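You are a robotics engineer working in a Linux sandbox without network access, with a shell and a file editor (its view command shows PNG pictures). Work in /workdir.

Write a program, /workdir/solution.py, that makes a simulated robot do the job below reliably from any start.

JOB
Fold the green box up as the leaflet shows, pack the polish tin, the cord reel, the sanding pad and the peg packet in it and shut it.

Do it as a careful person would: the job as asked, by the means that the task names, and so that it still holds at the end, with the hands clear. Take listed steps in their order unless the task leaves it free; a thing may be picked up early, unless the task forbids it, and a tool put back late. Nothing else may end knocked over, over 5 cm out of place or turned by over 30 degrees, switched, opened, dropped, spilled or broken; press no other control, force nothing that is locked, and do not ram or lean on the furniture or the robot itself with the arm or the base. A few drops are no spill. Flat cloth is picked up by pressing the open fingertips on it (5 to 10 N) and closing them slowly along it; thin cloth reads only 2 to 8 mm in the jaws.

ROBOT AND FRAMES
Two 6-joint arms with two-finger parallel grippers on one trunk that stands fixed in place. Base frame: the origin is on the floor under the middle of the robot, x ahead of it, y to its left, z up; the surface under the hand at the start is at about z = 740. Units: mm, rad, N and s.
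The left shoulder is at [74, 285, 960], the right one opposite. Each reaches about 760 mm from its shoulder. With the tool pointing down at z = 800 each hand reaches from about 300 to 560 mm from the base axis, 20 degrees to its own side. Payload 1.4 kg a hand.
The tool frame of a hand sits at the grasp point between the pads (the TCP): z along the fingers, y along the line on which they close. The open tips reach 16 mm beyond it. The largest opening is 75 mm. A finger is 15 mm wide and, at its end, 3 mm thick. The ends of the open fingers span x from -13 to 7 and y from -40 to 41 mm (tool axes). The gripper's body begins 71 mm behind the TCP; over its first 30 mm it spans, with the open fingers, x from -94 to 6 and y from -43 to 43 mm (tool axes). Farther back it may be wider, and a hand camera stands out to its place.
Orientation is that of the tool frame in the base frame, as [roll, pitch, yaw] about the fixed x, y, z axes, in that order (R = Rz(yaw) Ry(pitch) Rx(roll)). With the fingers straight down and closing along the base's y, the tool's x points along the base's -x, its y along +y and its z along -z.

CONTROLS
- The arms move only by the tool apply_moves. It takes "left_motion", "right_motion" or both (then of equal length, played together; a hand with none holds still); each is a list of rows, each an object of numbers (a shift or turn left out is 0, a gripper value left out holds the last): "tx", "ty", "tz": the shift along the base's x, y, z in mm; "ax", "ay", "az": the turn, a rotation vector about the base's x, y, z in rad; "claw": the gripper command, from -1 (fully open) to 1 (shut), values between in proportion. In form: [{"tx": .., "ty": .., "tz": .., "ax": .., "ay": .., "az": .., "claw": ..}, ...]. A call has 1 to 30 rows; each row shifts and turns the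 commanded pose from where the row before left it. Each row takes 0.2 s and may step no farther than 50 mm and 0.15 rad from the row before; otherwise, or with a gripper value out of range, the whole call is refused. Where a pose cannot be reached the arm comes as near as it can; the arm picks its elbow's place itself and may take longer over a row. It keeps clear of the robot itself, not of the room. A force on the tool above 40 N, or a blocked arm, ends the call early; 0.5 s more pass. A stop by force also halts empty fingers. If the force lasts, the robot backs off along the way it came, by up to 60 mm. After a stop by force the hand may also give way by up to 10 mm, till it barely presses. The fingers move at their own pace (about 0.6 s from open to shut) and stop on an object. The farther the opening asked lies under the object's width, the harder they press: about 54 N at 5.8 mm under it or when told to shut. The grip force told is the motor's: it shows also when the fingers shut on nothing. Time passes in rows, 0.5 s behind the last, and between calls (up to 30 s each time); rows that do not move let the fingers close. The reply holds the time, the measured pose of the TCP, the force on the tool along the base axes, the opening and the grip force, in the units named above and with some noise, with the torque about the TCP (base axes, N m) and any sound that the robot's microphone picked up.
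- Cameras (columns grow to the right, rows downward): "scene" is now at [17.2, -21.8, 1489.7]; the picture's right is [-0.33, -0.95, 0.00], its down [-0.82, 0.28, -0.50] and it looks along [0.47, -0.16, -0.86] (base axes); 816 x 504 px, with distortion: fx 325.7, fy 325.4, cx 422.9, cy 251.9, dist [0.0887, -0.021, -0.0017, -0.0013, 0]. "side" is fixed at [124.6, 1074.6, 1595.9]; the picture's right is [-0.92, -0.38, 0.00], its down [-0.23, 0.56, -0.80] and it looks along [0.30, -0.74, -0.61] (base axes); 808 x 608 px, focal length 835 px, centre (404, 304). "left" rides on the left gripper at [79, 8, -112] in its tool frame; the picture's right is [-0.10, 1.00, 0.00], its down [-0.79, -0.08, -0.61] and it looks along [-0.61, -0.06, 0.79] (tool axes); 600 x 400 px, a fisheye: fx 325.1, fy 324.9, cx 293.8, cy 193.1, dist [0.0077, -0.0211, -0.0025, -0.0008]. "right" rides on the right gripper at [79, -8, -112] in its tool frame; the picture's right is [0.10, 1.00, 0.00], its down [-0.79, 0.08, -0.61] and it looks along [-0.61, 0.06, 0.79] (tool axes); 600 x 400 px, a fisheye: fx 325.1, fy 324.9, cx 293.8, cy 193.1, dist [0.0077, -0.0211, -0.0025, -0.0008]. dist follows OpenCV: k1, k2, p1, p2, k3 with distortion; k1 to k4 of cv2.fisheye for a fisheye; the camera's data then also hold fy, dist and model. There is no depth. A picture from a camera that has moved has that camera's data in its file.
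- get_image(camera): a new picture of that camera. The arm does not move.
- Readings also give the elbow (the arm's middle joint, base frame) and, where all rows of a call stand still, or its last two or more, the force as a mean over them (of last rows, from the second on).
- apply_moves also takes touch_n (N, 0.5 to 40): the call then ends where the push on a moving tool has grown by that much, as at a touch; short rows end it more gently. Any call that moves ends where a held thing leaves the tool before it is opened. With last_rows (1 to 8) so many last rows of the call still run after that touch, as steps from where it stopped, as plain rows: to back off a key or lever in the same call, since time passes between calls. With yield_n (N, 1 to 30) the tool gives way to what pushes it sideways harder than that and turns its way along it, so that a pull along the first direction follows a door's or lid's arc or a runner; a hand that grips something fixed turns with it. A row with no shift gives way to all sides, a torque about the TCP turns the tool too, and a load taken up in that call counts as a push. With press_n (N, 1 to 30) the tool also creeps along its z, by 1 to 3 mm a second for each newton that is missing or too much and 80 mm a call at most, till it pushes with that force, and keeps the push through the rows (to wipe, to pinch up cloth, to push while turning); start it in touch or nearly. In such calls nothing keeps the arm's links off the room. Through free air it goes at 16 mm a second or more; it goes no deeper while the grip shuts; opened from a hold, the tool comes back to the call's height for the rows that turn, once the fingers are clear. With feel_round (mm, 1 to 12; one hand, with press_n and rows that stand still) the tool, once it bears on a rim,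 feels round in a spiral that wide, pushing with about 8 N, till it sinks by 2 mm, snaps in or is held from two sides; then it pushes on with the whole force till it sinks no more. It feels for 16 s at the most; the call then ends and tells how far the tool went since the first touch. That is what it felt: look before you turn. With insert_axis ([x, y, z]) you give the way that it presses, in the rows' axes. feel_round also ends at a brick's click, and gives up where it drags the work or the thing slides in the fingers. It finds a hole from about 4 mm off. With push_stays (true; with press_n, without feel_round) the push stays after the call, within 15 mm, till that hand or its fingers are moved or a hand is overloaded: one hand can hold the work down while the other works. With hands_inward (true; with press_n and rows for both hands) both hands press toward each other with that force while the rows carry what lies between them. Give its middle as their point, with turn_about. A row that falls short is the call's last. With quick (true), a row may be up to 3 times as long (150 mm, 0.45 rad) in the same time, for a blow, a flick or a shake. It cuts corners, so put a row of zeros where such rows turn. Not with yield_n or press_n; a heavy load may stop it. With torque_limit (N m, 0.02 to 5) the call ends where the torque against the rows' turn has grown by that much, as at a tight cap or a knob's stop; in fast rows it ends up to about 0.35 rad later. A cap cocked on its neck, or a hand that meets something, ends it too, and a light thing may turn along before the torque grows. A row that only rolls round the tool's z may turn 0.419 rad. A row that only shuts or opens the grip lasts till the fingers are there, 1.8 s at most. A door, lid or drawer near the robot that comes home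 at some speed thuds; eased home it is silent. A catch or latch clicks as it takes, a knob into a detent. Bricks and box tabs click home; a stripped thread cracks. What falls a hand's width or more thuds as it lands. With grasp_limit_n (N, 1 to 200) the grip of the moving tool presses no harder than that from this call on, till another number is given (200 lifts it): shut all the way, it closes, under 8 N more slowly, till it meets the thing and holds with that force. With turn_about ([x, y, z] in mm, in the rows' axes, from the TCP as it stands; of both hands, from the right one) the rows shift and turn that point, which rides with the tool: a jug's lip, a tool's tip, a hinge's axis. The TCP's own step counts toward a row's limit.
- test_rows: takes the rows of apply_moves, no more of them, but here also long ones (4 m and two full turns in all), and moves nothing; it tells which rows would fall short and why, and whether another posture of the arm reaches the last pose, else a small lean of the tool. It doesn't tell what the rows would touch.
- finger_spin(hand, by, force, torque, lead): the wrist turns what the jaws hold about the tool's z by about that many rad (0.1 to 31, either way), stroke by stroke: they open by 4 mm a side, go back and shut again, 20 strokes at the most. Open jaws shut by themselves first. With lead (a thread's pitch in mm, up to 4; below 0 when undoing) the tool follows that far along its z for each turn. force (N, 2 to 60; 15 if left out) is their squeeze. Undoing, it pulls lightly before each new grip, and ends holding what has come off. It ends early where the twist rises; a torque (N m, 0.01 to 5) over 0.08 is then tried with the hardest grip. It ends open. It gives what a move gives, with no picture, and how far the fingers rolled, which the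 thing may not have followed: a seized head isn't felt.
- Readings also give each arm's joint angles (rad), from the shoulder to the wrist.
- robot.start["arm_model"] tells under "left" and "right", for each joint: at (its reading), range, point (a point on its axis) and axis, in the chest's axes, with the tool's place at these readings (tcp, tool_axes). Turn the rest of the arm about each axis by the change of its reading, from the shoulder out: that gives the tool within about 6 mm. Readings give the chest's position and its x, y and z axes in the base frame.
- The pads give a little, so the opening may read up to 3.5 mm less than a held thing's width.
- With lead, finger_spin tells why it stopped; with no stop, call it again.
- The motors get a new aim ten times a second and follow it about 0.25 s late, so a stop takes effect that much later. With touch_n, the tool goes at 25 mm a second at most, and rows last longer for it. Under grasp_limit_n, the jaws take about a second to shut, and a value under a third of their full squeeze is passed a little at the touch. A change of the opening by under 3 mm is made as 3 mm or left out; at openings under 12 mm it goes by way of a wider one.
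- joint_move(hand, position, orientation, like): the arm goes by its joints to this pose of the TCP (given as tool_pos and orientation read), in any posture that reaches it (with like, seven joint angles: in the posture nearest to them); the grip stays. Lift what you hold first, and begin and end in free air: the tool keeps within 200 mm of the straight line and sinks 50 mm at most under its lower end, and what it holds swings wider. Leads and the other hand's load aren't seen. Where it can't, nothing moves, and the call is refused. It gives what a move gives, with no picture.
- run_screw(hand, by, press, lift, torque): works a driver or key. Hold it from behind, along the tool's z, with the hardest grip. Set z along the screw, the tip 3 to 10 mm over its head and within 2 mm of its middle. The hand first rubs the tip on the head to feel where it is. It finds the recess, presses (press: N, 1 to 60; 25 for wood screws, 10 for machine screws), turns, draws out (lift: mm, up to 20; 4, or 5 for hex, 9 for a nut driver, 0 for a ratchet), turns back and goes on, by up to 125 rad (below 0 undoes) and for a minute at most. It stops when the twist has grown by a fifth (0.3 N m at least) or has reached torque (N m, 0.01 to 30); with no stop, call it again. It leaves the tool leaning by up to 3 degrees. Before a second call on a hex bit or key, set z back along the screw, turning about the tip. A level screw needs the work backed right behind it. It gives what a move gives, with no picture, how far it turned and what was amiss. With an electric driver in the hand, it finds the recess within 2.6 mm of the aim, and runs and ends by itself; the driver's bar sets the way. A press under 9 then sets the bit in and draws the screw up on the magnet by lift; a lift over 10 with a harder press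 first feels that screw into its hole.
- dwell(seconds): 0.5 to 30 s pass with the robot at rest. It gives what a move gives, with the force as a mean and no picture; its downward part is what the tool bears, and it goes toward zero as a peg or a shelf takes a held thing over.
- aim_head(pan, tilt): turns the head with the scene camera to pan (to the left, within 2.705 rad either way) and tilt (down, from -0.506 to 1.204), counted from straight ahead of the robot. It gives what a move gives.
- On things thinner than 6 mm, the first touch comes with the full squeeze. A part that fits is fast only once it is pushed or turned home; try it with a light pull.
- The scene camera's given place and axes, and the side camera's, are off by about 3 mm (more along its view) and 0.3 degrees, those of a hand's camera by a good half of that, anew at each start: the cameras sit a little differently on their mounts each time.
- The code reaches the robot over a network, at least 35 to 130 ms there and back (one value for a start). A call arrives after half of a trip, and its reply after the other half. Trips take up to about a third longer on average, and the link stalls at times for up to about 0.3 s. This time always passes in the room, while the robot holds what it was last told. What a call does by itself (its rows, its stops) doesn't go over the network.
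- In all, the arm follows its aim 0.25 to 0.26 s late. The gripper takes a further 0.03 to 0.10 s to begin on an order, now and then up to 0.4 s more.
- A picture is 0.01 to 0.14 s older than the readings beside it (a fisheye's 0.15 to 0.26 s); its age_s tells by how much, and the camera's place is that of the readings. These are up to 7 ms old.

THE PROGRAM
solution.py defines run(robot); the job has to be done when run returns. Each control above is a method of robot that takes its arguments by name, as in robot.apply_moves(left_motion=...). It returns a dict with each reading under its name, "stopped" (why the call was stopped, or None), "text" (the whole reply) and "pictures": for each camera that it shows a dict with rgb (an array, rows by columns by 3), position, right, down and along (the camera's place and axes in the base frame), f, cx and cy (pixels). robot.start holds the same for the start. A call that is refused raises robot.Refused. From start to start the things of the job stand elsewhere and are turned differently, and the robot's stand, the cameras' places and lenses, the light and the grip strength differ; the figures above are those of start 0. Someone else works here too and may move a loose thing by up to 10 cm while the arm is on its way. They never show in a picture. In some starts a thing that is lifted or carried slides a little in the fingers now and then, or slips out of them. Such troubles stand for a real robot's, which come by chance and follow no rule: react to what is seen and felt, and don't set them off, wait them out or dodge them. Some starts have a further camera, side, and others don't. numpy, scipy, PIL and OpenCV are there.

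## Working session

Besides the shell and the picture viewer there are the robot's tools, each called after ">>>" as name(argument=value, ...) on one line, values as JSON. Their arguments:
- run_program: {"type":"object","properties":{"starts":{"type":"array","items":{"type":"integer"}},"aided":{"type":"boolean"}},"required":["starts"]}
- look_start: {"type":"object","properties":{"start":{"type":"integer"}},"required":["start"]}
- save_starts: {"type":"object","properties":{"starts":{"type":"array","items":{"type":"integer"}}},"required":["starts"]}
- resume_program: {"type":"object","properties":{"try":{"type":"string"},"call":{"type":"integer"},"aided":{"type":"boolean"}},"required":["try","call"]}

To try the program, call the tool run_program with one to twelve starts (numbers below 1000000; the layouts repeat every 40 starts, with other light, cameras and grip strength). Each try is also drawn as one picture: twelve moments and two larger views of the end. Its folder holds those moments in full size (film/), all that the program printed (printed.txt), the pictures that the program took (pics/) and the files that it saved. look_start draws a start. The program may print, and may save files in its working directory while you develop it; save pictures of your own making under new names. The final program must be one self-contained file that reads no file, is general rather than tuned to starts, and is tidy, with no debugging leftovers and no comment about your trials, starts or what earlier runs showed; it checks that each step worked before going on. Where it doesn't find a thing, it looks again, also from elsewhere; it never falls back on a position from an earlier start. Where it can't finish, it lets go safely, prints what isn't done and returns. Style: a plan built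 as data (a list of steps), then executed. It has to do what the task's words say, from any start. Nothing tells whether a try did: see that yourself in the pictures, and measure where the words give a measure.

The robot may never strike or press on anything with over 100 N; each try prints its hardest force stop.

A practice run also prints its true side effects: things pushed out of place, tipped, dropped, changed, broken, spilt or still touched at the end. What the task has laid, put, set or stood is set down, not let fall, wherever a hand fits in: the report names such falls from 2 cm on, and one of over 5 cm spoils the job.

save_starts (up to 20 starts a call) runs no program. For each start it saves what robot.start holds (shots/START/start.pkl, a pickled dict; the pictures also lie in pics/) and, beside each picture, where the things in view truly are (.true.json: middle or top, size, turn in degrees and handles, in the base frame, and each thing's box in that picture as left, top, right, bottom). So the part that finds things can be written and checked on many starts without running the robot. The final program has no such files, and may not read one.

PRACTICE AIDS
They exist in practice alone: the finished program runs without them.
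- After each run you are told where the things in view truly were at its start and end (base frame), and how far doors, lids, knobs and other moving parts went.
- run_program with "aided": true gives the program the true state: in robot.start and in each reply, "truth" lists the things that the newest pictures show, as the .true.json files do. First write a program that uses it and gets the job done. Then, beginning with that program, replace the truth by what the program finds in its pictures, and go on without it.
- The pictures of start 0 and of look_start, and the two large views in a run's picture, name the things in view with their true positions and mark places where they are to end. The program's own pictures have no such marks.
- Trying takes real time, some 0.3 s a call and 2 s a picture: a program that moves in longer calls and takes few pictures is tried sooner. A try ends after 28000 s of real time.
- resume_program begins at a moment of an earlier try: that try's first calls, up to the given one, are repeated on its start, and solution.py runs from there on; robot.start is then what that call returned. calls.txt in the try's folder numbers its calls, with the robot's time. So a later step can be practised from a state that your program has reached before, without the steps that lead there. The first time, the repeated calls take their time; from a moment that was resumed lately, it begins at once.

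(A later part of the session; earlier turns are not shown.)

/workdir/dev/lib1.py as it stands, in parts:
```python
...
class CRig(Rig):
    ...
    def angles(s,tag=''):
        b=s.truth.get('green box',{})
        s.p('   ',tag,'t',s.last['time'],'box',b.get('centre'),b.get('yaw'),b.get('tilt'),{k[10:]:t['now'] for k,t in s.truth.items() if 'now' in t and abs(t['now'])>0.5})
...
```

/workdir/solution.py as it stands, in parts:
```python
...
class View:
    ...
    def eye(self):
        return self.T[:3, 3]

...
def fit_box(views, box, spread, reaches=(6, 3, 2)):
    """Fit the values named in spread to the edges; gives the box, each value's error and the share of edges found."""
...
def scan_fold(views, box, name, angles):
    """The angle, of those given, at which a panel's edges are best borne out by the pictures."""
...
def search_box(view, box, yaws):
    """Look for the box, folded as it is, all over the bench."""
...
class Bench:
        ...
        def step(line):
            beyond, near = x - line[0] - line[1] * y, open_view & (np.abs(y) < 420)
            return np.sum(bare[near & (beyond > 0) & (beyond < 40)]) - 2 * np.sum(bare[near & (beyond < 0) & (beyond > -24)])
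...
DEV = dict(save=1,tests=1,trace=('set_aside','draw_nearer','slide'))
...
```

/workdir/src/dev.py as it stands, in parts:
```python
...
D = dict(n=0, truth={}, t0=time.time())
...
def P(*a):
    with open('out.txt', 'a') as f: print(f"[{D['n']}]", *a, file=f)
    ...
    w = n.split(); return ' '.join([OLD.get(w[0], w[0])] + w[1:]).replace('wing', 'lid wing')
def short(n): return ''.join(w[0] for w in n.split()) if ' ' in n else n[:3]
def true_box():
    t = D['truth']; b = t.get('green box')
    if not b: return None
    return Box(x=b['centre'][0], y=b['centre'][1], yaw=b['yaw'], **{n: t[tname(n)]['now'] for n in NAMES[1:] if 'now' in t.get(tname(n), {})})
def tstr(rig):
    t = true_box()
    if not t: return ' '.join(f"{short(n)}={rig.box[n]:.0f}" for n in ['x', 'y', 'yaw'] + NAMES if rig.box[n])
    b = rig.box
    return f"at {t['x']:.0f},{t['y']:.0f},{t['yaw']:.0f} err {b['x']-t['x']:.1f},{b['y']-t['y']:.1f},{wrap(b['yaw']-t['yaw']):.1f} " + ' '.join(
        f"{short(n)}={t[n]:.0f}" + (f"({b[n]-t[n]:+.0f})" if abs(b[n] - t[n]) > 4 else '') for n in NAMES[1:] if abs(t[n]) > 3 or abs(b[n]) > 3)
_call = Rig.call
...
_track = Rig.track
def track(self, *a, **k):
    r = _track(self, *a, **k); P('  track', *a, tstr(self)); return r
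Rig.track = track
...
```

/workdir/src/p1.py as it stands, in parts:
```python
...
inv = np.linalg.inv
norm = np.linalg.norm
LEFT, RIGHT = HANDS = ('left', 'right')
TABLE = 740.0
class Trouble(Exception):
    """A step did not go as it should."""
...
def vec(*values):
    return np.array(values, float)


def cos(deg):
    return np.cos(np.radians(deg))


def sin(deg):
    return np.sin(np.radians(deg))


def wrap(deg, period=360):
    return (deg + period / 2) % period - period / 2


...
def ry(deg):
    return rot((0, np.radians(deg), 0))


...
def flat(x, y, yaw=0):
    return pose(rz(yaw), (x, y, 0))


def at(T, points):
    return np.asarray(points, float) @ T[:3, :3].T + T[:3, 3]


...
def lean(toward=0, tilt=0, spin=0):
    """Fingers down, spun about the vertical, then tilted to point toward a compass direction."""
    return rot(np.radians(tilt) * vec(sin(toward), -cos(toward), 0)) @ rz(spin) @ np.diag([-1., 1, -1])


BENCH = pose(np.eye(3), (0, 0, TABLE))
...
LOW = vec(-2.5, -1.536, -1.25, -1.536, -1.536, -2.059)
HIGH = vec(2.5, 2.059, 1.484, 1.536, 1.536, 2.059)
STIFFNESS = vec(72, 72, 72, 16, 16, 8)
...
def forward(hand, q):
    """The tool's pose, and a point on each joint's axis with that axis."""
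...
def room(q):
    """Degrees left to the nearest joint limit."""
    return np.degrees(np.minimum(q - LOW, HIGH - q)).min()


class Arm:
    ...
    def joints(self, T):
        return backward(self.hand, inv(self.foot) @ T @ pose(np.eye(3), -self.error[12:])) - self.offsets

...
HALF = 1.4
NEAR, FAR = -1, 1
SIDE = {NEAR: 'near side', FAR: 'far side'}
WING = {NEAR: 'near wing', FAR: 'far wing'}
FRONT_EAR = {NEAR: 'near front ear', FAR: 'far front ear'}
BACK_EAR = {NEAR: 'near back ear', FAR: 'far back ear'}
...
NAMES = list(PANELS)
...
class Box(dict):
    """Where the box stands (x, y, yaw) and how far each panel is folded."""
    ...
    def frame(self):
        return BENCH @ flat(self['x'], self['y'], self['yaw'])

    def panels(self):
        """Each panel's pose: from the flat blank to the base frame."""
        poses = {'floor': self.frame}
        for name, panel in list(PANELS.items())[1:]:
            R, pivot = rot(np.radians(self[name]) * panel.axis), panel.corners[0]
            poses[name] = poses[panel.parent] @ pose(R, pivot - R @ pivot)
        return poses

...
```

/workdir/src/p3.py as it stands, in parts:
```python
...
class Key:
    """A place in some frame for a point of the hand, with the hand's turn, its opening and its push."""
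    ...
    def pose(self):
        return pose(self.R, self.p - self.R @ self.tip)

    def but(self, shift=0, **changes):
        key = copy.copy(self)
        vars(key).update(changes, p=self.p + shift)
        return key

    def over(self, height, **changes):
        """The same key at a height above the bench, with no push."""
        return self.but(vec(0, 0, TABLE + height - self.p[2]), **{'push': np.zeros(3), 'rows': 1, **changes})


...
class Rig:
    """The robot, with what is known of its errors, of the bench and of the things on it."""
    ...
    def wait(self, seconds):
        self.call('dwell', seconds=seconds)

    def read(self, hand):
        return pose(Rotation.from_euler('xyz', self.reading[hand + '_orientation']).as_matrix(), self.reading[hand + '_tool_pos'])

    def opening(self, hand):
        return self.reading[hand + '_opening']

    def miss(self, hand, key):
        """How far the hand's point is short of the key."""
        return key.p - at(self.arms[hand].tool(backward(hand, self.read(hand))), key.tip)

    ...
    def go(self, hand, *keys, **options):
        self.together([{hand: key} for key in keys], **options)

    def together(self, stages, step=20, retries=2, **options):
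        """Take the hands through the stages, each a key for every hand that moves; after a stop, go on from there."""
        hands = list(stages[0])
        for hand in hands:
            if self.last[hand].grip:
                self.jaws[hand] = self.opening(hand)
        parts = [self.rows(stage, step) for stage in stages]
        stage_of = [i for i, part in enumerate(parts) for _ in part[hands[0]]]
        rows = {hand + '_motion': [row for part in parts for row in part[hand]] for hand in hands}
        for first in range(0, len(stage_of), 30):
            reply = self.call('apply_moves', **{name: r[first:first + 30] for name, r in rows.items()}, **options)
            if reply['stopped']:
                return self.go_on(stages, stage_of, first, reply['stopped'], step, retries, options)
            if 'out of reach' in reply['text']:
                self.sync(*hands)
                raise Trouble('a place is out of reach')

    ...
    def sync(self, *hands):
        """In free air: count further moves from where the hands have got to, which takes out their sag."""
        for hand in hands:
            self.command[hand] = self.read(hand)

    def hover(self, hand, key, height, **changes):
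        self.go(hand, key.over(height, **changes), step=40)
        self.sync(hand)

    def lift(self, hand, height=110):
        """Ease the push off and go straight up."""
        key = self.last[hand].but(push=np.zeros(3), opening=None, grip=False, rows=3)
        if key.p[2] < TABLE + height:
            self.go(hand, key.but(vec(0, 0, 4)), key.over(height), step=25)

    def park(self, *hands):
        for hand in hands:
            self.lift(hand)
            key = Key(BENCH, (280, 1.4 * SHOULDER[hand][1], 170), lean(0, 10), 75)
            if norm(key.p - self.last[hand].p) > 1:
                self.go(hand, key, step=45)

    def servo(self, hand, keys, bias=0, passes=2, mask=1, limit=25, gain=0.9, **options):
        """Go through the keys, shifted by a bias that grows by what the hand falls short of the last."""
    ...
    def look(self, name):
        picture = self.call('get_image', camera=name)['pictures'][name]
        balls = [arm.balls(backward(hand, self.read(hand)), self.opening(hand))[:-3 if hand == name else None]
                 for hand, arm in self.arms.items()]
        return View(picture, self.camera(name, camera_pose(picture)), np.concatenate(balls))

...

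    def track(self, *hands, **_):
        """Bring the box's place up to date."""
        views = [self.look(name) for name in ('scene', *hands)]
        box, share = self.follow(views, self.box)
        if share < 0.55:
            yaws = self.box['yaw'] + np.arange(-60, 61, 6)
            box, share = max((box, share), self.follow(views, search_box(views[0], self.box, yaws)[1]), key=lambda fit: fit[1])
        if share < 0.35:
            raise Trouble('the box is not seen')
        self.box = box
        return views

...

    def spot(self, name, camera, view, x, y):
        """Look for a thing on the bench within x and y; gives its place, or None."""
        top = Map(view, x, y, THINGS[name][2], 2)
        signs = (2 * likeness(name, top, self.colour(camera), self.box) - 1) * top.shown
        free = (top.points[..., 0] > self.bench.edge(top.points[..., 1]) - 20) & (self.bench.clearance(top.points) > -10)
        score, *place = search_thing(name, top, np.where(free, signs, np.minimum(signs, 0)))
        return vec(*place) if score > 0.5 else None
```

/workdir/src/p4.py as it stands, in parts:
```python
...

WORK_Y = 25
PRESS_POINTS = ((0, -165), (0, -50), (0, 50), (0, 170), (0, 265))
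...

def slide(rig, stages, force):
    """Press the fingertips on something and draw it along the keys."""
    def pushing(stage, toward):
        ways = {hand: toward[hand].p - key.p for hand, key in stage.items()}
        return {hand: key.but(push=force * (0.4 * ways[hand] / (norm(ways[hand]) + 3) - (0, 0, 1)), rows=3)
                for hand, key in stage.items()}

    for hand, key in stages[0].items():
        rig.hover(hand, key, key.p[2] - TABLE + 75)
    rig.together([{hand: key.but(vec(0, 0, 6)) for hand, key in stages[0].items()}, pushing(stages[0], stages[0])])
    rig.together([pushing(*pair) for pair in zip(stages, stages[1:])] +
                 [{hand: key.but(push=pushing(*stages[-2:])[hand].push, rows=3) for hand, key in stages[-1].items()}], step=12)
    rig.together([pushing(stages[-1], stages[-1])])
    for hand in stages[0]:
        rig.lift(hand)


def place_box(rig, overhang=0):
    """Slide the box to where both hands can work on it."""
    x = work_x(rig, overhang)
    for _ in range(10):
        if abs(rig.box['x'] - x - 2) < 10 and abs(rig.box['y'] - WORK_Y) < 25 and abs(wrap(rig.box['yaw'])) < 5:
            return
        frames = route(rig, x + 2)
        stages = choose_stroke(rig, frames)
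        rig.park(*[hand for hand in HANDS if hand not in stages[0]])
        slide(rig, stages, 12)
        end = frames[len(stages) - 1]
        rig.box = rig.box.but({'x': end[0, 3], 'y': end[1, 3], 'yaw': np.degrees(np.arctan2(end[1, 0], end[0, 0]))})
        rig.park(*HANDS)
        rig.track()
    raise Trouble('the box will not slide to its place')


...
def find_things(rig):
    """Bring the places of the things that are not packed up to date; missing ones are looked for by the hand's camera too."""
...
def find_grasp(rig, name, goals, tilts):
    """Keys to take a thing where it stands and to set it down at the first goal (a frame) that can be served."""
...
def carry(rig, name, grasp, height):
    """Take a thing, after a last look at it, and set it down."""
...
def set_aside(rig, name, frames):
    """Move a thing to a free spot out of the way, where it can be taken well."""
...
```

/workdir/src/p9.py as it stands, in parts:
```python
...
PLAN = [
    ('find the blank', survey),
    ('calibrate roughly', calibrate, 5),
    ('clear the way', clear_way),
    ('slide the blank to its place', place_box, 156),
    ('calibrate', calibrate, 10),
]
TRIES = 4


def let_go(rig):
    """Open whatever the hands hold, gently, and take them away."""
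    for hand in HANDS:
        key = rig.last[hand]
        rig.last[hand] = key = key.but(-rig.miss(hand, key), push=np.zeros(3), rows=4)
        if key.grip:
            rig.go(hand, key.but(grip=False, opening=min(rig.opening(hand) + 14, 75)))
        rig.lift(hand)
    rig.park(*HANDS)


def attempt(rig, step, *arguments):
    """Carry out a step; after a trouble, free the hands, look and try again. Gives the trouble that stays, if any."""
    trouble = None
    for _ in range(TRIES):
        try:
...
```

```bash
cd /workdir; python3 - <<'E'
s=open('src/p4.py').read()
a=s.index('def slide(rig'); b=s.index('def place_box')
s=s[:a]+'''def slide(rig, stages, force):
    """Press the fingertips on something and draw it along the keys, till they have truly got to the last."""
    down = vec(0, 0, -force)

    def pushing(stage, toward):
        ways = {hand: toward[hand].p - key.p for hand, key in stage.items()}
        return {hand: key.but(push=down + 0.5 * force * ways[hand] / (norm(ways[hand]) + 3), rows=2)
                for hand, key in stage.items()}

    for hand, key in stages[0].items():
        rig.hover(hand, key, key.p[2] - TABLE + 75)
    rig.together([{hand: key.but(vec(0, 0, 6)) for hand, key in stages[0].items()}, pushing(stages[0], stages[0])])
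    pulled = [pushing(*pair) for pair in zip(stages, stages[1:])]
    last = {hand: key.but(push=pulled[-1][hand].push) for hand, key in stages[-1].items()}
    rig.together(pulled + [last], step=12)
    for _ in range(5):
        misses = {hand: rig.miss(hand, key) * (1, 1, 0) for hand, key in stages[-1].items()}
        if max(map(norm, misses.values())) < 4:
            break
        last = {hand: key.but(misses[hand] * min(1, 15 / norm(misses[hand])), rows=3) for hand, key in last.items()}
        rig.together([last])
    rig.together([{hand: key.but(push=down, rows=3) for hand, key in stages[-1].items()}])
    for hand in stages[0]:
        rig.lift(hand)


'''+s[b:]
s=s.replace("abs(rig.box['x'] - x - 2) < 10","-8 < rig.box['x'] - x < 14")
open('src/p4.py','w').write(s)
s=open('src/p3.py').read()
a=s.index('    def track('); b=s.index('    def spot(')
s=s[:a]+'''    def track(self, *hands, scans=()):
        """Bring the box up to date: its place and its folds; scans name folds to be sought anew, and between which angles."""
        views = [self.look(name) for name in ('scene', *hands)]
        box, share = self.follow(views, self.box)
        if share < 0.5:
            yaws = self.box['yaw'] + np.arange(-60, 61, 6)
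            box, share = max((box, share), self.follow(views, search_box(views[0], self.box, yaws)[1]), key=lambda fit: fit[1])
        for name, low, high in scans:
            box = box.but({name: scan_fold(views, box, name, np.arange(low, high + 1, 2.5))})
        if scans:
            box, share = self.follow(views, box)
        if share < 0.35:
            raise Trouble('the box is not seen')
        self.box = box
        return views

    @staticmethod
    def follow(views, box):
        spread = {'x': 10, 'y': 10, 'yaw': 4, **{name: 3 for name in NAMES if box[name]}}
        box, _, share = fit_box(views, box, spread)
        return box, share

    def expect(self, folds):
        self.box = self.box.but(folds)

'''+s[b:]
open('src/p3.py','w').write(s)
E
cat > src/p5.py <<'E'


# ---------------------------------------------------------------- ways of folding

INWARD = {LEFT: -90, RIGHT: 90}
HEEL = (5, 0, 16)


class Crease:
    """Keys in the plane square to a crease: x runs from the crease over the panel that stays, and z up."""

    def __init__(self, box, u, v, yaw, spin, pitch=0):
        self.frame, self.spin, self.pitch = box.frame @ flat(u, v, yaw), wrap(spin - yaw), pitch
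        self.plane = self.frame[:3, :3] @ np.diag([1., 0, 1]) @ self.frame[:3, :3].T

    def key(self, point, tilt, opening, finger=1, push=(0, 0), pitch=0, **more):
        """A key for the fingertip that is the farther along x (finger 1) or the other (-1); tilt points the hand along x."""
        R = lean(0, tilt, self.spin) @ ry(-self.pitch - pitch)
        more.setdefault('tip', (-3, finger * np.sign(R[0, 1]) * opening / 2, 16))
        return Key(self.frame, (point[0], 0, point[1]), R, opening, (push[0], 0, push[1]), **more)

    def peg(self, outer, inner, **more):
        """A key that puts the two fingertips at two points."""
        dx, dz = np.subtract(inner, outer)
        return self.key(outer, np.degrees(np.arctan2(dz, dx)), np.hypot(dx, dz), -1, **more)

    def centre_on(self, rig, hand):
        """Shift the plane's origin to the card that the hand has pinched."""
        key = rig.last[hand]
        x, y, _ = at(inv(self.frame), key.p - rig.miss(hand, key))
        self.frame = self.frame @ flat(x, y)


def facing(hand, tilt):
    """The turn of a hand that reaches in from its own side."""
    return lean(INWARD[hand], tilt, INWARD[hand])


def stand_by(rig, *hands):
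    """Take hands to the ends of the box, from where their cameras see it."""
    for hand in hands:
        rig.lift(hand)
        key = Key(BENCH, (rig.box['x'] - 30, rig.box['y'] + (390 if hand == LEFT else -250), 130), facing(hand, 10), 75)
        if norm(key.p - rig.last[hand].p) > 15:
            rig.go(hand, key, key.but(rows=2), step=40)


def inspect(rig, *scans):
    stand_by(rig, *HANDS)
    rig.track(*HANDS, scans=scans)


def hold_down(rig, hand, v):
    """Pin the box to the bench with the fingertips."""
    key = Key(rig.box.frame, (0, v, 3), facing(hand, 35), 20, tip=HEEL)
    rig.hover(hand, key, 110)
    rig.go(hand, key.over(10), key.but(rows=2), key.but(push=vec(0, 0, -15), rows=3))


def hold_side(rig, hand, su, angle, v):
    """Pinch a standing side near its crease, hold it at an angle and press it on the bench."""
    def key(angle, opening, push=0, **more):
        point = (su * (86.5 + 8 * cos(angle)), v, HALF + 8 * sin(angle))
        return Key(rig.box.frame, point, ry(su * (90 - angle)) @ facing(hand, 30), opening, (0, 0, -push), HEEL, **more)

    rig.hover(hand, key(90, 44), 100)
    rig.go(hand, key(90, 44), key(90, 16, rows=3), key(90, 3, rows=5, grip=True), grasp_limit_n=200)
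    if not 1 < rig.opening(hand) < 5:
        raise Trouble('the side is not in the fingers')
    rig.go(hand, key(90, 3, 15, rows=3, grip=True), key(angle, 3, 15, rows=4, grip=True))
    return [key(90, 3, 15, rows=2, grip=True), key(90, 3, rows=3, grip=True), key(90, 40, rows=4), key(90, 40).over(100)]


def pinch_up(rig, hand, crease, length, inset):
    """Raise a flat flap: one fingertip pins the card inside the crease, the other works the flap up from its edge."""
    def key(roll, opening, press=20, x=inset, **more):
        return crease.key((x, 3), -roll, opening, push=(0, -press), **more)

    wide = min(75, length + inset + 8)
    rig.hover(hand, key(-2.5, wide), 75)
    rig.go(hand, key(-2.5, wide).over(8), key(-2.5, wide, 0, rows=2), key(-2.5, wide, rows=3))
    rig.go(hand, key(-2.5, length + inset, rows=3, grip=True), grasp_limit_n=16)
    span = rig.opening(hand)
    rig.go(hand, *[key(roll, span - 0.15 * roll, rows=2, grip=True) for roll in (8, 18, 28)])
    rig.go(hand, key(28, wide, 10, rows=3), key(-2.5, wide, 10), key(-2.5, wide))
    rig.go(hand, key(-2.5, rig.opening(hand) - 12, rows=3, grip=True), grasp_limit_n=18)
    for i in range(22):
        span = rig.opening(hand)
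        if span < 5:
            break
        rig.go(hand, key(-2.5, max(3, span - 8), x=inset * min(1, span / 50), pitch=12 * (-1) ** i, rows=4, grip=True))
    if not 1.2 < rig.opening(hand) < 15:
        raise Trouble('the flap has not come up')
    crease.centre_on(rig, hand)


def break_crease(rig, hand, crease, roll):
    """Bend a pinched flap beyond upright, so that it keeps standing."""
    rig.go(hand, crease.key((0, 3), 0, 2.8, push=(0, -8), rows=3, grip=True), grasp_limit_n=200)
    rig.go(hand, crease.key((0, 4), -roll, 2.8, push=(0, -8), rows=6, grip=True))
    rig.wait(3)
    rig.go(hand, crease.key((0, 4), 0, 2.8, push=(0, -5), rows=4, grip=True))


def raise_flap(rig, hand, name, crease, length, inset):
    """Make a flap that lies flat stand up on its own."""
    pinch_up(rig, hand, crease, length, inset)
    break_crease(rig, hand, crease, 30)
    rig.go(hand, crease.key((0, 3), 0, 40, push=(0, -3), rows=4), crease.key((0, 75), 0, 40))
    rig.expect({name: 65})


def sweep(rig, hand, crease, tilt, radius, rest, angles, presses=()):
    """Push a standing flap far over with the shut fingers, since it springs back by over a third."""
    def key(angle, force=0, off=4.5, **more):
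        normal = vec(sin(angle), cos(angle))
        point = vec(-radius * cos(angle), HALF + radius * sin(angle)) - off * normal
        return crease.key((point[0], max(point[1], 7)), 0, 0, push=force * normal, pitch=tilt, **more)

    def spring(angle):
        return max(0, 220 * np.radians(angle - max(60, 0.58 * angle)) / radius)

    reached, bias = min(40, rest - 24), 0
    rig.hover(hand, key(reached, off=10), 95)
    rig.go(hand, key(reached, off=10))
    for angle in angles:
        keys = [key(a, spring(a)) for a in np.linspace(reached, angle, 5)[1:]]
        bias, reached = rig.servo(hand, keys, bias, passes=1, mask=crease.plane, gain=1, step=8), angle
    for angle, force in presses:
        pressing = key(angle, force, rows=4).but(bias * (1, 1, 0))
        rig.go(hand, pressing, pressing, step=8)
    rig.wait(3)
    rig.go(hand, *[key(a, 0.4 * spring(a)) for a in np.linspace(reached + 5 * len(presses) - 5, 58, 6)], key(58).over(95), step=12)


def swing_ear(rig, hand, name, su, sv, top):
    """Push an ear of a held side in, far enough that it springs back to square."""
    def key(angle, off=7, force=0):
        T = rig.box.but({SIDE[su]: 86, name: angle}).panels()[name]
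        point = at(inv(rig.box.frame) @ T, (su * 103.5, sv * 123.3, -off))
        return Key(rig.box.frame, point, facing(hand, 35), 0).but(push=T[:3, 2] * (force, force, 0))

    reached, bias = max(-80, min(rig.box[name] - 36, 60)), 0
    rig.hover(hand, key(reached), 100)
    rig.go(hand, key(reached))
    for angle in (a for a in (40, 100, top - 20, top) if a > reached):
        keys = [key(a, force=1.5) for a in np.linspace(reached, angle, 6)[1:]]
        bias, reached = rig.servo(hand, keys, bias, passes=1 + (angle == top), step=10), angle
    rig.wait(4)
    rig.go(hand, key(120), key(95, 9), key(75, 12), key(75, 12).over(100), step=15)


# ---------------------------------------------------------------- the leaflet's steps

def side_crease(rig, su, v, pitch=0):
    return Crease(rig.box, su * 86.5, v, 90 + 90 * su, INWARD[RIGHT], pitch)


def raise_side(rig, su):
    name = SIDE[su]
    inspect(rig, (name, 0, 100))
    if rig.box[name] < 35:
        place_box(rig, 156 if su == NEAR else 0)
        raise_flap(rig, RIGHT, name, side_crease(rig, su, -35, 0 if su == NEAR else 15), 48, 20)
        inspect(rig, (name, 0, 100))
    if rig.box[name] < 35:
        raise Trouble(f'the {name} is not up')


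def set_side(rig, su):
    name, ears = SIDE[su], (FRONT_EAR[su], BACK_EAR[su])
    for harder in (0, 3):
        hold_down(rig, LEFT, 45)
        rig.track(RIGHT)
        sweep(rig, RIGHT, side_crease(rig, su, -25), 30, 36, rig.box[name], (100, 118, 132), ((142, 10), (150, 16), (155 + harder, 22)))
        rig.expect({name: 94, **dict.fromkeys(ears, -42)})
        inspect(rig, (name, 60, 105), *[(ear, -60, 10) for ear in ears])
        if rig.box[name] > 86:
            return
    raise Trouble(f'the {name} does not stay upright')


def fold_ear(rig, su, sv):
    name, top, least = (BACK_EAR[su], 165, 88) if sv > 0 else (FRONT_EAR[su], 154, 76)
    hand, holder = (LEFT, RIGHT) if sv > 0 else (RIGHT, LEFT)
    for further in (0, 6):
        release = hold_side(rig, holder, su, 85, -30 * sv)
        rig.track(hand)
        swing_ear(rig, hand, name, su, sv, top + further)
        stand_by(rig, hand)
        rig.go(holder, *release)
        rig.expect({SIDE[su]: 90, name: least + 8})
        inspect(rig, (name, -60, 115))
        if rig.box[name] > least:
            return
    raise Trouble(f'the {name} does not stay in')


def raise_front(rig):
    """Crease the inner wall, and draw the front wall up by it."""
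    def key(angle, roll, force=0):
        x, z = 48.1 * vec(-cos(angle), sin(angle)) + 6.8 * vec(-cos(angle + 10), sin(angle + 10))
        return front.key((x + HALF, z + 3.4), -roll, 2.8, push=(force * sin(angle), force * cos(angle)), rows=3, grip=True)

    if rig.box['front wall'] < 18:
        inner = Crease(rig.box, 0, -141.4, 90, 0)
        pinch_up(rig, RIGHT, inner, 47, 21)
        break_crease(rig, RIGHT, inner, 35)
        rig.expect({'inner wall': 84, 'wall top': 6})
        rig.track(LEFT)
        release = hold_side(rig, LEFT, NEAR, 90, 35)
        rig.track()
        front = Crease(rig.box, 0, -86.5, 90, 0)
        rig.go(RIGHT, key(20, 0, 3), key(40, 5, 3), key(60, 12, 3), key(75, 18, 3))
        rig.wait(2)
        rig.go(RIGHT, key(60, 12), key(40, 8), front.key((-26, 39), -8, 30, rows=3), front.key((-16, 105), -8, 30))
        stand_by(rig, RIGHT)
        rig.go(LEFT, *release)
        rig.expect({'front wall': 36, 'inner wall': 56})
        inspect(rig, ('front wall', 0, 70), ('inner wall', 0, 90))
    if rig.box['front wall'] < 18 or rig.box['inner wall'] < 30:
        raise Trouble('the front wall is not up')


def roll_front(rig):
    """Stand the front wall against the ears and roll the inner wall over them, with the fingers as a peg."""
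    release = hold_side(rig, LEFT, NEAR, 90, 35)
    rig.track(RIGHT)
    front = Crease(rig.box, -45, -86.5, 90, 0)
    across = np.eye(3) - np.outer(front.frame[:3, 0], front.frame[:3, 0])
    rig.hover(RIGHT, front.key((-95, 20), 55, 46, -1), 100)
    rig.go(RIGHT, front.key((-85, 20), 55, 46, -1), front.key((-45, 24), 55, 46, -1))
    bias = rig.servo(RIGHT, [front.key((-1, 30), 55, 46, -1, (5, 0))], mask=across, step=8)
    for height, inner, push, pitch in ((30, (30, 56), (5, -3), 5), (28, (32, 42), (4, -4), 12),
                                       (24, (28, 30), (3, -4), 20), (22, (19, 22), (2, -4), 28)):
        bias = rig.servo(RIGHT, [front.peg((-1, height), inner, push=push, pitch=pitch)], bias, mask=across, limit=10, step=8)
    rig.go(RIGHT, front.key((-1, 20), 0, 9, -1, (0, -8), 28, rows=5, grip=True), grasp_limit_n=20)
    rig.go(LEFT, *release)
    rig.expect({'front wall': 91, 'wall top': 57, 'inner wall': 122, FRONT_EAR[NEAR]: 90, FRONT_EAR[FAR]: 90})
    if not 6 < rig.opening(RIGHT) < 24:
        raise Trouble('the inner wall has not rolled over')


def lock_front(rig):
    """With a fingertip on the floor as a stop for the inner wall, press on the wall's top till the tabs click."""
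    def stop(v, z, push=(0, 0, 0), **more):
        return Key(rig.box.frame, (-25, v, z), lean(-90, 42), 0, push, **more)

    def press(z, force=0, rows=4):
        return front.key((9, z), 10, 0, push=(0.1 * force, -force), rows=rows)

    roll_front(rig)
    rig.track()
    front, heard = Crease(rig.box, -45, -86.5, 90, 0), len(rig.sounds)
    rig.go(LEFT, Key(rig.box.frame, (-40, 110, 130), facing(LEFT, 30)), stop(40, 90), stop(-55, 20), step=30)
    rig.sync(LEFT)
    rig.go(LEFT, stop(-65, 10), stop(-76, 10, (0, -3, 0), rows=4), stop(-76, 5, (0, -4, -4), rows=3), stop(-76, 5, (0, -4, -12), rows=3))
    rig.go(RIGHT, *[front.key(point, 0, 20, -1, pitch=28, rows=rows) for point, rows in (((-3, 20), 4), ((-7, 20), 2), ((-7, 70), 1))])
    rig.go(RIGHT, press(70, rows=5))
    rig.sync(RIGHT)
    rig.servo(RIGHT, [press(60, rows=3)])
    for z, force in ((54, 5), (53, 12), (52, 20), (51, 28), (50, 34)):
        if force < 30 or len(rig.sounds) < heard + 2:
            rig.go(RIGHT, press(z, force))
    rig.go(RIGHT, press(54, rows=5), front.key((-20, 110), 10, 0))
    rig.go(LEFT, stop(-74, 6, rows=3), stop(-40, 40), stop(0, 100))
    rig.expect({'front wall': 90, 'wall top': 90, 'inner wall': 90})
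    inspect(rig, ('front wall', 30, 95))
    if len(rig.sounds) < heard + 2 or rig.box['front wall'] < 80:
        raise Trouble('the tabs have not clicked')


def wing_crease(rig, su, v):
    return Crease(rig.box, su * 82, v, 90 + 90 * su, INWARD[LEFT])


def raise_lid_flap(rig, name):
    if rig.box[name] < 35:
        place_box(rig, 146 if name == WING[NEAR] else 0)
        crease = Crease(rig.box, 0, 297.5, -90, 0) if name == 'tuck' else wing_crease(rig, NEAR if name == WING[NEAR] else FAR, 230)
        raise_flap(rig, LEFT, name, crease, 40, 24)
        inspect(rig, (name, 0, 100))
    if rig.box[name] < 35:
        raise Trouble(f'the {name} is not up')


def set_wing(rig, su):
    name = WING[su]
    for top in (164, 171):
        hold_down(rig, RIGHT, 152)
        rig.track(LEFT)
        sweep(rig, LEFT, wing_crease(rig, su, 250), 25, 30, rig.box[name], (top - 60, top - 40, top - 20, top, top, top))
        rig.expect({name: 95})
        inspect(rig, (name, 60, 115))
        if rig.box[name] > 87:
            return
    raise Trouble(f'the {name} does not stay upright')


# ---------------------------------------------------------------- packing and shutting

PLACES = {'polish tin': (38, -30), 'sanding pad': (32, 36), 'peg packet': (-32, -36), 'cord reel': (-40, 30)}


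def pack(rig, name):
    for _ in range(4):
        find_things(rig)
        rig.track()
        if name not in rig.things:
            raise Trouble(f'the {name} is not found')
        grasp = find_grasp(rig, name, [rig.box.frame @ pose(np.eye(3), (*PLACES[name], 2 * HALF))], (20, 26, 15))
        if grasp:
            carry(rig, name, grasp, 74)
            rig.packed.add(name)
            return
        set_aside(rig, name, [rig.box.frame])
    raise Trouble(f'the {name} cannot be taken')


def on_lid(wall, lid, length, off=0):
    """A point of the lid in the back crease's plane, for the slopes of the back wall and the lid."""
    return vec(-48 * cos(wall) - length * cos(lid) - off * sin(lid), HALF + 48 * sin(wall) + length * sin(lid) - off * cos(lid))


def raise_lid(rig):
    """Draw the lid and the back wall up by the tuck, so that a hand can get behind them."""
    def key(angle, tilt, opening=3, depth=8, dx=0, **more):
        point = on_lid(angle, angle, 163) + depth * vec(sin(tilt), cos(tilt)) + (dx, 0)
        return back.key(point, -tilt, opening, tip=(3, 0, 16), **more)

    back = Crease(rig.box, 15, 86.5, -90, 0, 38)
    rig.hover(LEFT, key(0, 0, 44, dx=-8), 90)
    rig.go(LEFT, key(0, 0, 44, dx=-6), key(0, 0, 14, dx=-2, rows=3), key(0, 0, rows=5, grip=True), grasp_limit_n=200)
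    if not 1 < rig.opening(LEFT) < 5:
        raise Trouble('the tuck is not in the fingers')
    rig.go(LEFT, *[key(angle, max(0, 0.88 * angle - 30), grip=True) for angle in (10, 20, 30, 40, 50, 60, 70, 78)], step=15)
    rig.wait(2)
    rig.go(LEFT, key(65, 30, grip=True), key(55, 22, grip=True), key(45, 15, grip=True), key(45, 15, 40, rows=4), key(45, 15, 40, 60), step=15)
    rig.expect({'back wall': 24})


def push_lid_over(rig):
    """From behind, push the back wall upright and the lid over the box, and hold them so."""
    def key(wall, lid, length, tilt, opening, force, **more):
        return back.key(on_lid(wall, lid, length, 3), tilt, opening, push=(force * sin(lid), force * cos(lid)), **more)

    back = Crease(rig.box, 0, 86.5, -90, 0)
    rig.go(LEFT, back.key((-230, 250), 20, 0), back.key((-270, 120), 58, 0), back.key((-250, 55), 58, 0), step=30)
    rig.sync(LEFT)
    rig.go(LEFT, back.key((-170, 55), 58, 0))
    slopes = ((38, 40), (45, 50), (61, 65), (68, 75), (78, 85), (85, 95))
    rig.go(LEFT, *[key(wall, lid, 145, 58, 0, 0.5) for wall, lid in slopes], step=15)
    rig.go(LEFT, key(88, 95, 90, 55, 0, 1), key(90, 95, 55, 55, 0, 1.5), key(90, 95, 55, 55, 60, 1.5, rows=5), step=15)
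    pegs = [back.peg((-4, 32), on_lid(90, lid, 55, 1.5), push=(2.5 * sin(lid), 2.5 * cos(lid)), rows=3) for lid in (140, 150, 158)]
    rig.go(LEFT, *[key(90, lid, 55, 55, 60, 2.5, rows=3) for lid in (110, 125)], *pegs, step=8)
    rig.expect({'back wall': 91, 'lid': 65})


def shut_lid(rig):
    def key(x, z, push=(0, 0), opening=30, rows=3):
        return back.key((x, z), -58, opening, push=push, rows=rows)

    back = Crease(rig.box, 0, 86.5, -90, 0)
    rig.hover(RIGHT, back.key((200, 25), -50, 0), 80)
    rig.go(RIGHT, back.key((190, 25), -50, 0), back.key((176, 25), -50, 0, rows=3))
    raise_lid(rig)
    push_lid_over(rig)
    rig.go(RIGHT, back.key((190, 25), -50, 0), key(225, 70, rows=1), key(215, 135, rows=1))
    rig.track(RIGHT, scans=[('lid', 40, 95), ('tuck', 40, 100)])
    back = Crease(rig.box, 0, 86.5, -90, 0)
    rig.go(RIGHT, key(187, 123))
    rig.sync(RIGHT)
    rig.go(RIGHT, key(170, 102), key(164, 94, (-2, -1)), key(157, 84, (-5, -1)), key(159, 68, (-5, -1)), key(160.5, 56, (-5, -1)), step=8)
    rig.go(RIGHT, key(160, 56, (-3, -3), 23, 4), key(161, 56, (-2, -4), 16, 4), step=8)
    rig.go(RIGHT, key(175, 64, opening=16), key(190, 100, opening=16), back.key((150, 100), -20, 0))
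    rig.go(RIGHT, back.key((148, 65), -20, 0), back.key((148, 54), -20, 0, push=(0, -2), rows=3), step=8)
    rig.wait(3)
    rig.go(RIGHT, back.key((160, 120), -20, 0))
    hold = rig.last[LEFT].but(push=np.zeros(3), rows=1)
    rig.go(LEFT, *[hold.but(back.frame[:3, :3] @ step) for step in ((-20, 0, 20), (-50, 0, 70))])
    rig.expect({'back wall': 88, 'lid': 92, 'tuck': 88})
    inspect(rig, ('lid', 40, 100))
    if rig.box['back wall'] + rig.box['lid'] < 174:
        raise Trouble('the lid is not shut')
E
python3 - <<'E'
s=open('/workdir/src/p9.py').read()
s=s.replace("""    ('calibrate', calibrate, 10),
""","""    ('calibrate', calibrate, 10),
    ('raise the near side', raise_side, NEAR),
    ('raise the far side', raise_side, FAR),
    ('set the far side upright', set_side, FAR),
    ('set the near side upright', set_side, NEAR),
    ('fold the far back ear in', fold_ear, FAR, 1),
    ('fold the near back ear in', fold_ear, NEAR, 1),
    ('fold the far front ear in', fold_ear, FAR, -1),
    ('fold the near front ear in', fold_ear, NEAR, -1),
    ('raise the front wall', raise_front),
    ('roll the inner wall over and lock it', lock_front),
    ('raise the near wing', raise_lid_flap, WING[NEAR]),
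    ('raise the far wing', raise_lid_flap, WING[FAR]),
    ('raise the tuck', raise_lid_flap, 'tuck'),
    ('set the far wing upright', set_wing, FAR),
    ('set the near wing upright', set_wing, NEAR),
    *[(f'pack the {name}', pack, name) for name in PLACES],
    ('shut the lid', shut_lid),
    ('take the hands away', lambda rig: rig.park(*HANDS)),
""")
open('/workdir/src/p9.py','w').write(s)
s=open('/workdir/src/dev.py').read()
s=s.replace("""    r = _track(self, *a, **k); P('  track', *a, tstr(self)); return r""","""    try: r = _track(self, *a, **k)
    except Trouble:
        P('  LOST', tstr(self))
        if not DEV.get('cheat'): raise
        r = None; self.box = true_box()
    P('  track', ''.join(x[0] for x in a), tstr(self), f"sh={D.get('share', 0):.2f}"); t = true_box()
    if DEV.get('cheat') and t:
        if np.hypot(t['x'] - self.box['x'], t['y'] - self.box['y']) > 9: self.box = self.box.but({n: t[n] for n in ('x', 'y', 'yaw')}); P('  CHEAT place')
        self.box = self.box.but({n: t[n] if abs(t[n]) > 3 else 0 for n in NAMES[1:] if abs(t[n] - self.box[n]) > 5})
    return r
_follow = Rig.follow
def follow(*a, **k):
    r = _follow(*a, **k); D['share'] = r[1]; return r
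Rig.follow = staticmethod(follow)""")
s=s.replace("""for n in NAMES[1:] if abs(t[n]) > 3 or abs(b[n]) > 3)""","""for n in NAMES[1:] if changed(n, t[n]) or abs(b[n] - t[n]) > 4)
def changed(n, v):
    s = D.setdefault('shown', {})
    if abs(s.get(n, 0) - v) > 2.5: s[n] = v; return True""")
s=s.replace("def short(n): return ''.join(w[0] for w in n.split()) if ' ' in n else n[:3]","def short(n): return {'front wall': 'FW', 'back wall': 'BW', 'inner wall': 'IW', 'wall top': 'WT'}.get(n) or (''.join(w[0] for w in n.split()) if ' ' in n else n[:3])")
open('/workdir/src/dev.py','w').write(s)
E
cat > tmp/fake.py <<'E'
"""Kinematic dry run: a fake robot that follows its commands; reports joint room per step."""
import sys,pickle,numpy as np
src=''.join(open(f'src/p{i}.py').read() for i in (1,2,3,4,5,9)); exec(src)
st=pickle.load(open('shots/0/start.pkl','rb'))
class Fake:
    Refused=ValueError; start=st
class B:
    def edge(s,y): return EDGE+0*y
    def clearance(s,p): return np.full(np.asarray(p).shape[:-1],500.)
def trial(x,y,yaw):
    rig=Rig(Fake()); rig.bench=B(); rig.box=Box(x=x,y=y,yaw=yaw); worst={}; cur=[None]; t=[0]
    def call(control,**k):
        for h in HANDS:
            T=rig.command[h]; rig.reading[h+'_tool_pos']=T[:3,3]; rig.reading[h+'_orientation']=Rotation.from_matrix(T[:3,:3]).as_euler('xyz')
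            if h+'_motion' in k and control=='apply_moves': rig.reading[h+'_opening']=rig.last[h].opening if rig.last[h].grip and rig.last[h].opening else rig.jaws[h]
        if control=='apply_moves': t[0]+=.2*len([v for n,v in k.items() if 'motion' in n][0])+.6
        if 'stop' in str(cur[0]) or 'lock' in str(cur[0]): rig.sounds+=['c']*2
        return dict(text='',stopped=None)
    rig.call=call; rig.track=lambda *a,**k:None; rig.miss=lambda h,k:np.zeros(3)
    aim=rig.aim
    def aim2(h,key):
        q=rig.arms[h].joints(key.pose); T,p,a=forward(h,q); q=q+np.cross(a,at(T,key.tip)-p)@key.push/1000/STIFFNESS
        m=np.degrees(np.minimum(q-LOW,HIGH-q)); k=(cur[0],h[0])
        if m.min()<worst.get(k,(99,))[0]: worst[k]=(m.min(),m.argmin(),at(inv(rig.box.frame),key.p).round())
        return aim(h,key)
    rig.aim=aim2; globals()['place_box']=lambda *a:None
    for title,step,*a in PLAN[5:]:
        if step is pack: continue
        cur[0]=title
        try: step(rig,*a)
        except Trouble as e: print('  trouble',title,e)
    print((x,y,yaw),'time',round(t[0]))
    for k,w in worst.items():
        if w[0]<7: print('    ',k,round(w[0],1),'joint',w[1],w[2])
EDGE=190
for a in ((345,25,0),(392,25,0),(405,50,4),(405,0,-4),(430,25,0),(480,25,0)): trial(*a)
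E
python3 tmp/fake.py
```

```text
(345, 25, 0) time 623
     ('raise the near side', 'l') 5.0 joint 5 [-30. 390. 130.]
     ('set the far side upright', 'l') 5.0 joint 5 [-30. 390. 130.]
     ('set the near side upright', 'l') 5.0 joint 5 [-30. 390. 130.]
     ('fold the far back ear in', 'l') 5.0 joint 5 [-30. 390. 130.]
     ('fold the near back ear in', 'l') 5.0 joint 5 [-30. 390. 130.]
     ('fold the far front ear in', 'l') 5.0 joint 5 [-30. 390. 130.]
     ('fold the near front ear in', 'l') 5.0 joint 5 [-30. 390. 130.]
     ('raise the front wall', 'l') 5.0 joint 5 [-30. 390. 130.]
     ('roll the inner wall over and lock it', 'l') 5.0 joint 5 [-30. 390. 130.]
     ('raise the near wing', 'l') 5.0 joint 5 [-30. 390. 130.]
     ('raise the far wing', 'l') 5.0 joint 5 [-30. 390. 130.]
     ('raise the tuck', 'l') 5.0 joint 5 [-30. 390. 130.]
     ('set the far wing upright', 'l') 5.0 joint 5 [-30. 390. 130.]
     ('set the near wing upright', 'l') 5.0 joint 5 [-30. 390. 130.]
     ('shut the lid', 'l') -4.9 joint 3 [  0. 356. 120.]
(392, 25, 0) time 624
     ('raise the far side', 'r') -1.3 joint 2 [ 66. -35.   3.]
     ('shut the lid', 'l') -10.9 joint 3 [  0. 356. 120.]
(405, 50, 4) time 622
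     ('raise the near side', 'l') 5.0 joint 5 [ -3. 391. 130.]
     ('raise the near side', 'r') 0.2 joint 3 [-84. -35.   4.]
     ('raise the far side', 'r') -4.6 joint 2 [ 66. -35.  75.]
     ('set the far side upright', 'l') 5.0 joint 5 [ -3. 391. 130.]
     ('set the far side upright', 'r') -4.6 joint 2 [121. -25.  95.]
     ('set the near side upright', 'l') 5.0 joint 5 [ -3. 391. 130.]
     ('fold the far back ear in', 'l') 5.0 joint 5 [ -3. 391. 130.]
     ('fold the near back ear in', 'l') 5.0 joint 5 [ -3. 391. 130.]
     ('fold the far front ear in', 'l') 5.0 joint 5 [ -3. 391. 130.]
     ('fold the near front ear in', 'l') 5.0 joint 5 [ -3. 391. 130.]
     ('raise the front wall', 'r') 2.3 joint 3 [  -0. -138.    4.]
     ('raise the front wall', 'l') 5.0 joint 5 [ -3. 391. 130.]
     ('roll the inner wall over and lock it', 'l') 5.0 joint 5 [ -3. 391. 130.]
     ('raise the near wing', 'l') 5.0 joint 5 [ -3. 391. 130.]
     ('raise the far wing', 'l') 5.0 joint 5 [ -3. 391. 130.]
     ('raise the tuck', 'l') 5.0 joint 5 [ -3. 391. 130.]
     ('set the far wing upright', 'r') -4.6 joint 2 [  0. 152. 110.]
     ('set the far wing upright', 'l') 5.0 joint 5 [ -3. 391. 130.]
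     ('set the near wing upright', 'r') -4.6 joint 2 [  0. 152. 110.]
     ('set the near wing upright', 'l') 5.0 joint 5 [ -3. 391. 130.]
     ('shut the lid', 'l') -10.4 joint 3 [  0. 356. 120.]
(405, 0, -4) time 625
     ('shut the lid', 'l') -18.1 joint 3 [  0. 357. 120.]
(430, 25, 0) time 623
     ('raise the near side', 'r') -0.7 joint 3 [-84. -35.   4.]
     ('raise the far side', 'r') -4.6 joint 2 [ 66. -35.  75.]
     ('set the far side upright', 'r') -4.6 joint 2 [121. -25.  95.]
     ('raise the front wall', 'r') 1.5 joint 3 [   0. -138.    4.]
     ('set the far wing upright', 'r') -4.6 joint 2 [  0. 152. 110.]
     ('set the near wing upright', 'r') -4.6 joint 2 [  0. 152. 110.]
     ('shut the lid', 'l') -19.7 joint 3 [  0. 356. 120.]
(480, 25, 0) time 626
     ('raise the near side', 'r') -10.5 joint 3 [-66. -35.   3.]
     ('raise the far side', 'r') -4.6 joint 2 [ 66. -35.  75.]
     ('set the far side upright', 'r') -4.6 joint 2 [121. -25.  95.]
     ('fold the far back ear in', 'r') -4.6 joint 2 [ 86. -30. 100.]
     ('fold the far back ear in', 'l') -4.6 joint 2 [128.  83. 100.]
     ('fold the far front ear in', 'l') -4.6 joint 2 [ 86.  30. 100.]
     ('fold the far front ear in', 'r') -4.6 joint 2 [128. -83. 100.]
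     ('raise the front wall', 'r') -8.1 joint 3 [   0. -102.  110.]
     ('raise the far wing', 'l') -4.6 joint 2 [ 58. 230.  75.]
     ('set the far wing upright', 'r') -4.6 joint 2 [  0. 152. 110.]
     ('set the far wing upright', 'l') -5.2 joint 3 [102. 250. 110.]
     ('set the near wing upright', 'r') -4.6 joint 2 [  0. 152. 110.]
     ('shut the lid', 'l') -30.3 joint 3 [  0. 356. 120.]
```

```bash
cd /workdir; python3 - <<'E'
s=open('src/p5.py').read()
s=s.replace('''    def centre_on(self, rig, hand):''','''    def suit(self, rig, hand, inset):
        """Lean the hand along the crease as little as lets it raise a flap there."""
        for self.pitch in (0, 8, 16, 24):
            keys = [self.key((x, z), -roll, opening, push=(0, -press), pitch=pitch) for x, z, roll, opening, press, pitch in
                    ((inset, 75, 0, 75, 0, 0), (inset, 3, 28, 75, 20, 0), (inset, 3, 0, 60, 20, -12), (0, 4, 35, 3, 8, 0))]
            if all(room(rig.aim(hand, key)) > 4 for key in keys):
                return

    def centre_on(self, rig, hand):''')
s=s.replace("    wide = min(75, length + inset + 8)\n","    wide = min(75, length + inset + 8)\n    crease.suit(rig, hand, inset)\n")
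s=s.replace("""        key = Key(BENCH, (rig.box['x'] - 30, rig.box['y'] + (390 if hand == LEFT else -250), 130), facing(hand, 10), 75)""",
"""        spin = 0.85 * INWARD[hand]
        key = Key(BENCH, (rig.box['x'] - 40, rig.box['y'] + (390 if hand == LEFT else -250), 130), lean(spin, 10, spin), 75)""")
s=s.replace("""def side_crease(rig, su, v, pitch=0):
    return Crease(rig.box, su * 86.5, v, 90 + 90 * su, INWARD[RIGHT], pitch)
""","""def side_crease(rig, su, v, hand):
    return Crease(rig.box, su * 86.5, v, 90 + 90 * su, INWARD[hand])
""")
s=s.replace("raise_flap(rig, RIGHT, name, side_crease(rig, su, -35, 0 if su == NEAR else 15), 48, 20)","raise_flap(rig, LEFT, name, side_crease(rig, su, 40, LEFT), 48, 20)")
s=s.replace("side_crease(rig, su, -25), 30","side_crease(rig, su, -25, RIGHT), 30")
s=s.replace("rig.go(LEFT, back.key((-230, 250), 20, 0), back.key((-270, 120), 58, 0), back.key((-250, 55), 58, 0), step=30)",
"rig.go(LEFT, *[back.key(point, tilt, 0, pitch=25) for point, tilt in (((-230, 250), 20), ((-270, 120), 58), ((-250, 55), 58))], step=30)")
s=s.replace("    rig.hover(hand, key, 110)\n    rig.go(hand, key.over(10), key.but(rows=2), key.but(push=vec(0, 0, -15)","    rig.hover(hand, key, 85)\n    rig.go(hand, key.over(10), key.but(rows=2), key.but(push=vec(0, 0, -15)")
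s=s.replace("def __init__(self, box, u, v, yaw, spin, pitch=0):","def __init__(self, box, u, v, yaw, spin, pitch=0):")
open('src/p5.py','w').write(s)
s=open('src/p4.py').read()
s=s.replace("WORK_Y = 25","WORK_Y = 10").replace("abs(rig.box['y'] - WORK_Y) < 25","abs(rig.box['y'] - WORK_Y) < 20")
open('src/p4.py','w').write(s)
E
sed -i 's/^for a in ((345.*/for a in ((340,-10,4),(340,30,-4),(392,10,0),(405,30,4),(405,30,-4),(405,-10,-4),(405,-10,4),(430,10,0),(490,10,0)): trial(*a)/; s/w\[0\]<7/w[0]<3/' tmp/fake.py; python3 tmp/fake.py
```

```text
(340, -10, 4) time 617
(340, 30, -4) time 616
(392, 10, 0) time 619
     ('raise the far side', 'l') -4.6 joint 2 [66. 40. 75.]
(405, 30, 4) time 620
     ('raise the far side', 'l') -1.9 joint 2 [66. 40.  3.]
(405, 30, -4) time 619
     ('raise the far side', 'l') -4.6 joint 2 [66. 40. 75.]
(405, -10, -4) time 619
     ('raise the far side', 'l') -4.6 joint 2 [66. 40. 75.]
(405, -10, 4) time 622
     ('raise the far side', 'l') -4.6 joint 2 [66. 40. 75.]
(430, 10, 0) time 622
     ('raise the near side', 'l') 1.4 joint 3 [-86.  40.   4.]
     ('raise the far side', 'l') -4.6 joint 2 [66. 40. 75.]
     ('set the far side upright', 'r') -4.6 joint 2 [121. -25.  95.]
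(490, 10, 0) time 619
     ('raise the near side', 'l') -12.1 joint 3 [-86.  40.   4.]
     ('raise the far side', 'l') -4.6 joint 2 [66. 40. 75.]
     ('set the far side upright', 'r') -4.6 joint 2 [121. -25.  95.]
     ('fold the far back ear in', 'r') -4.6 joint 2 [ 86. -30. 100.]
     ('fold the far back ear in', 'l') -4.6 joint 2 [128.  83. 100.]
     ('fold the far front ear in', 'l') -4.6 joint 2 [ 86.  30. 100.]
     ('fold the far front ear in', 'r') -4.6 joint 2 [128. -83. 100.]
     ('raise the front wall', 'r') -7.8 joint 3 [   0. -102.  110.]
     ('raise the far wing', 'l') -4.6 joint 2 [ 58. 230.  75.]
     ('set the far wing upright', 'r') -4.6 joint 2 [  0. 152.  85.]
     ('set the far wing upright', 'l') -4.6 joint 2 [111. 250.  95.]
     ('set the near wing upright', 'r') -4.6 joint 2 [  0. 152.  85.]
```

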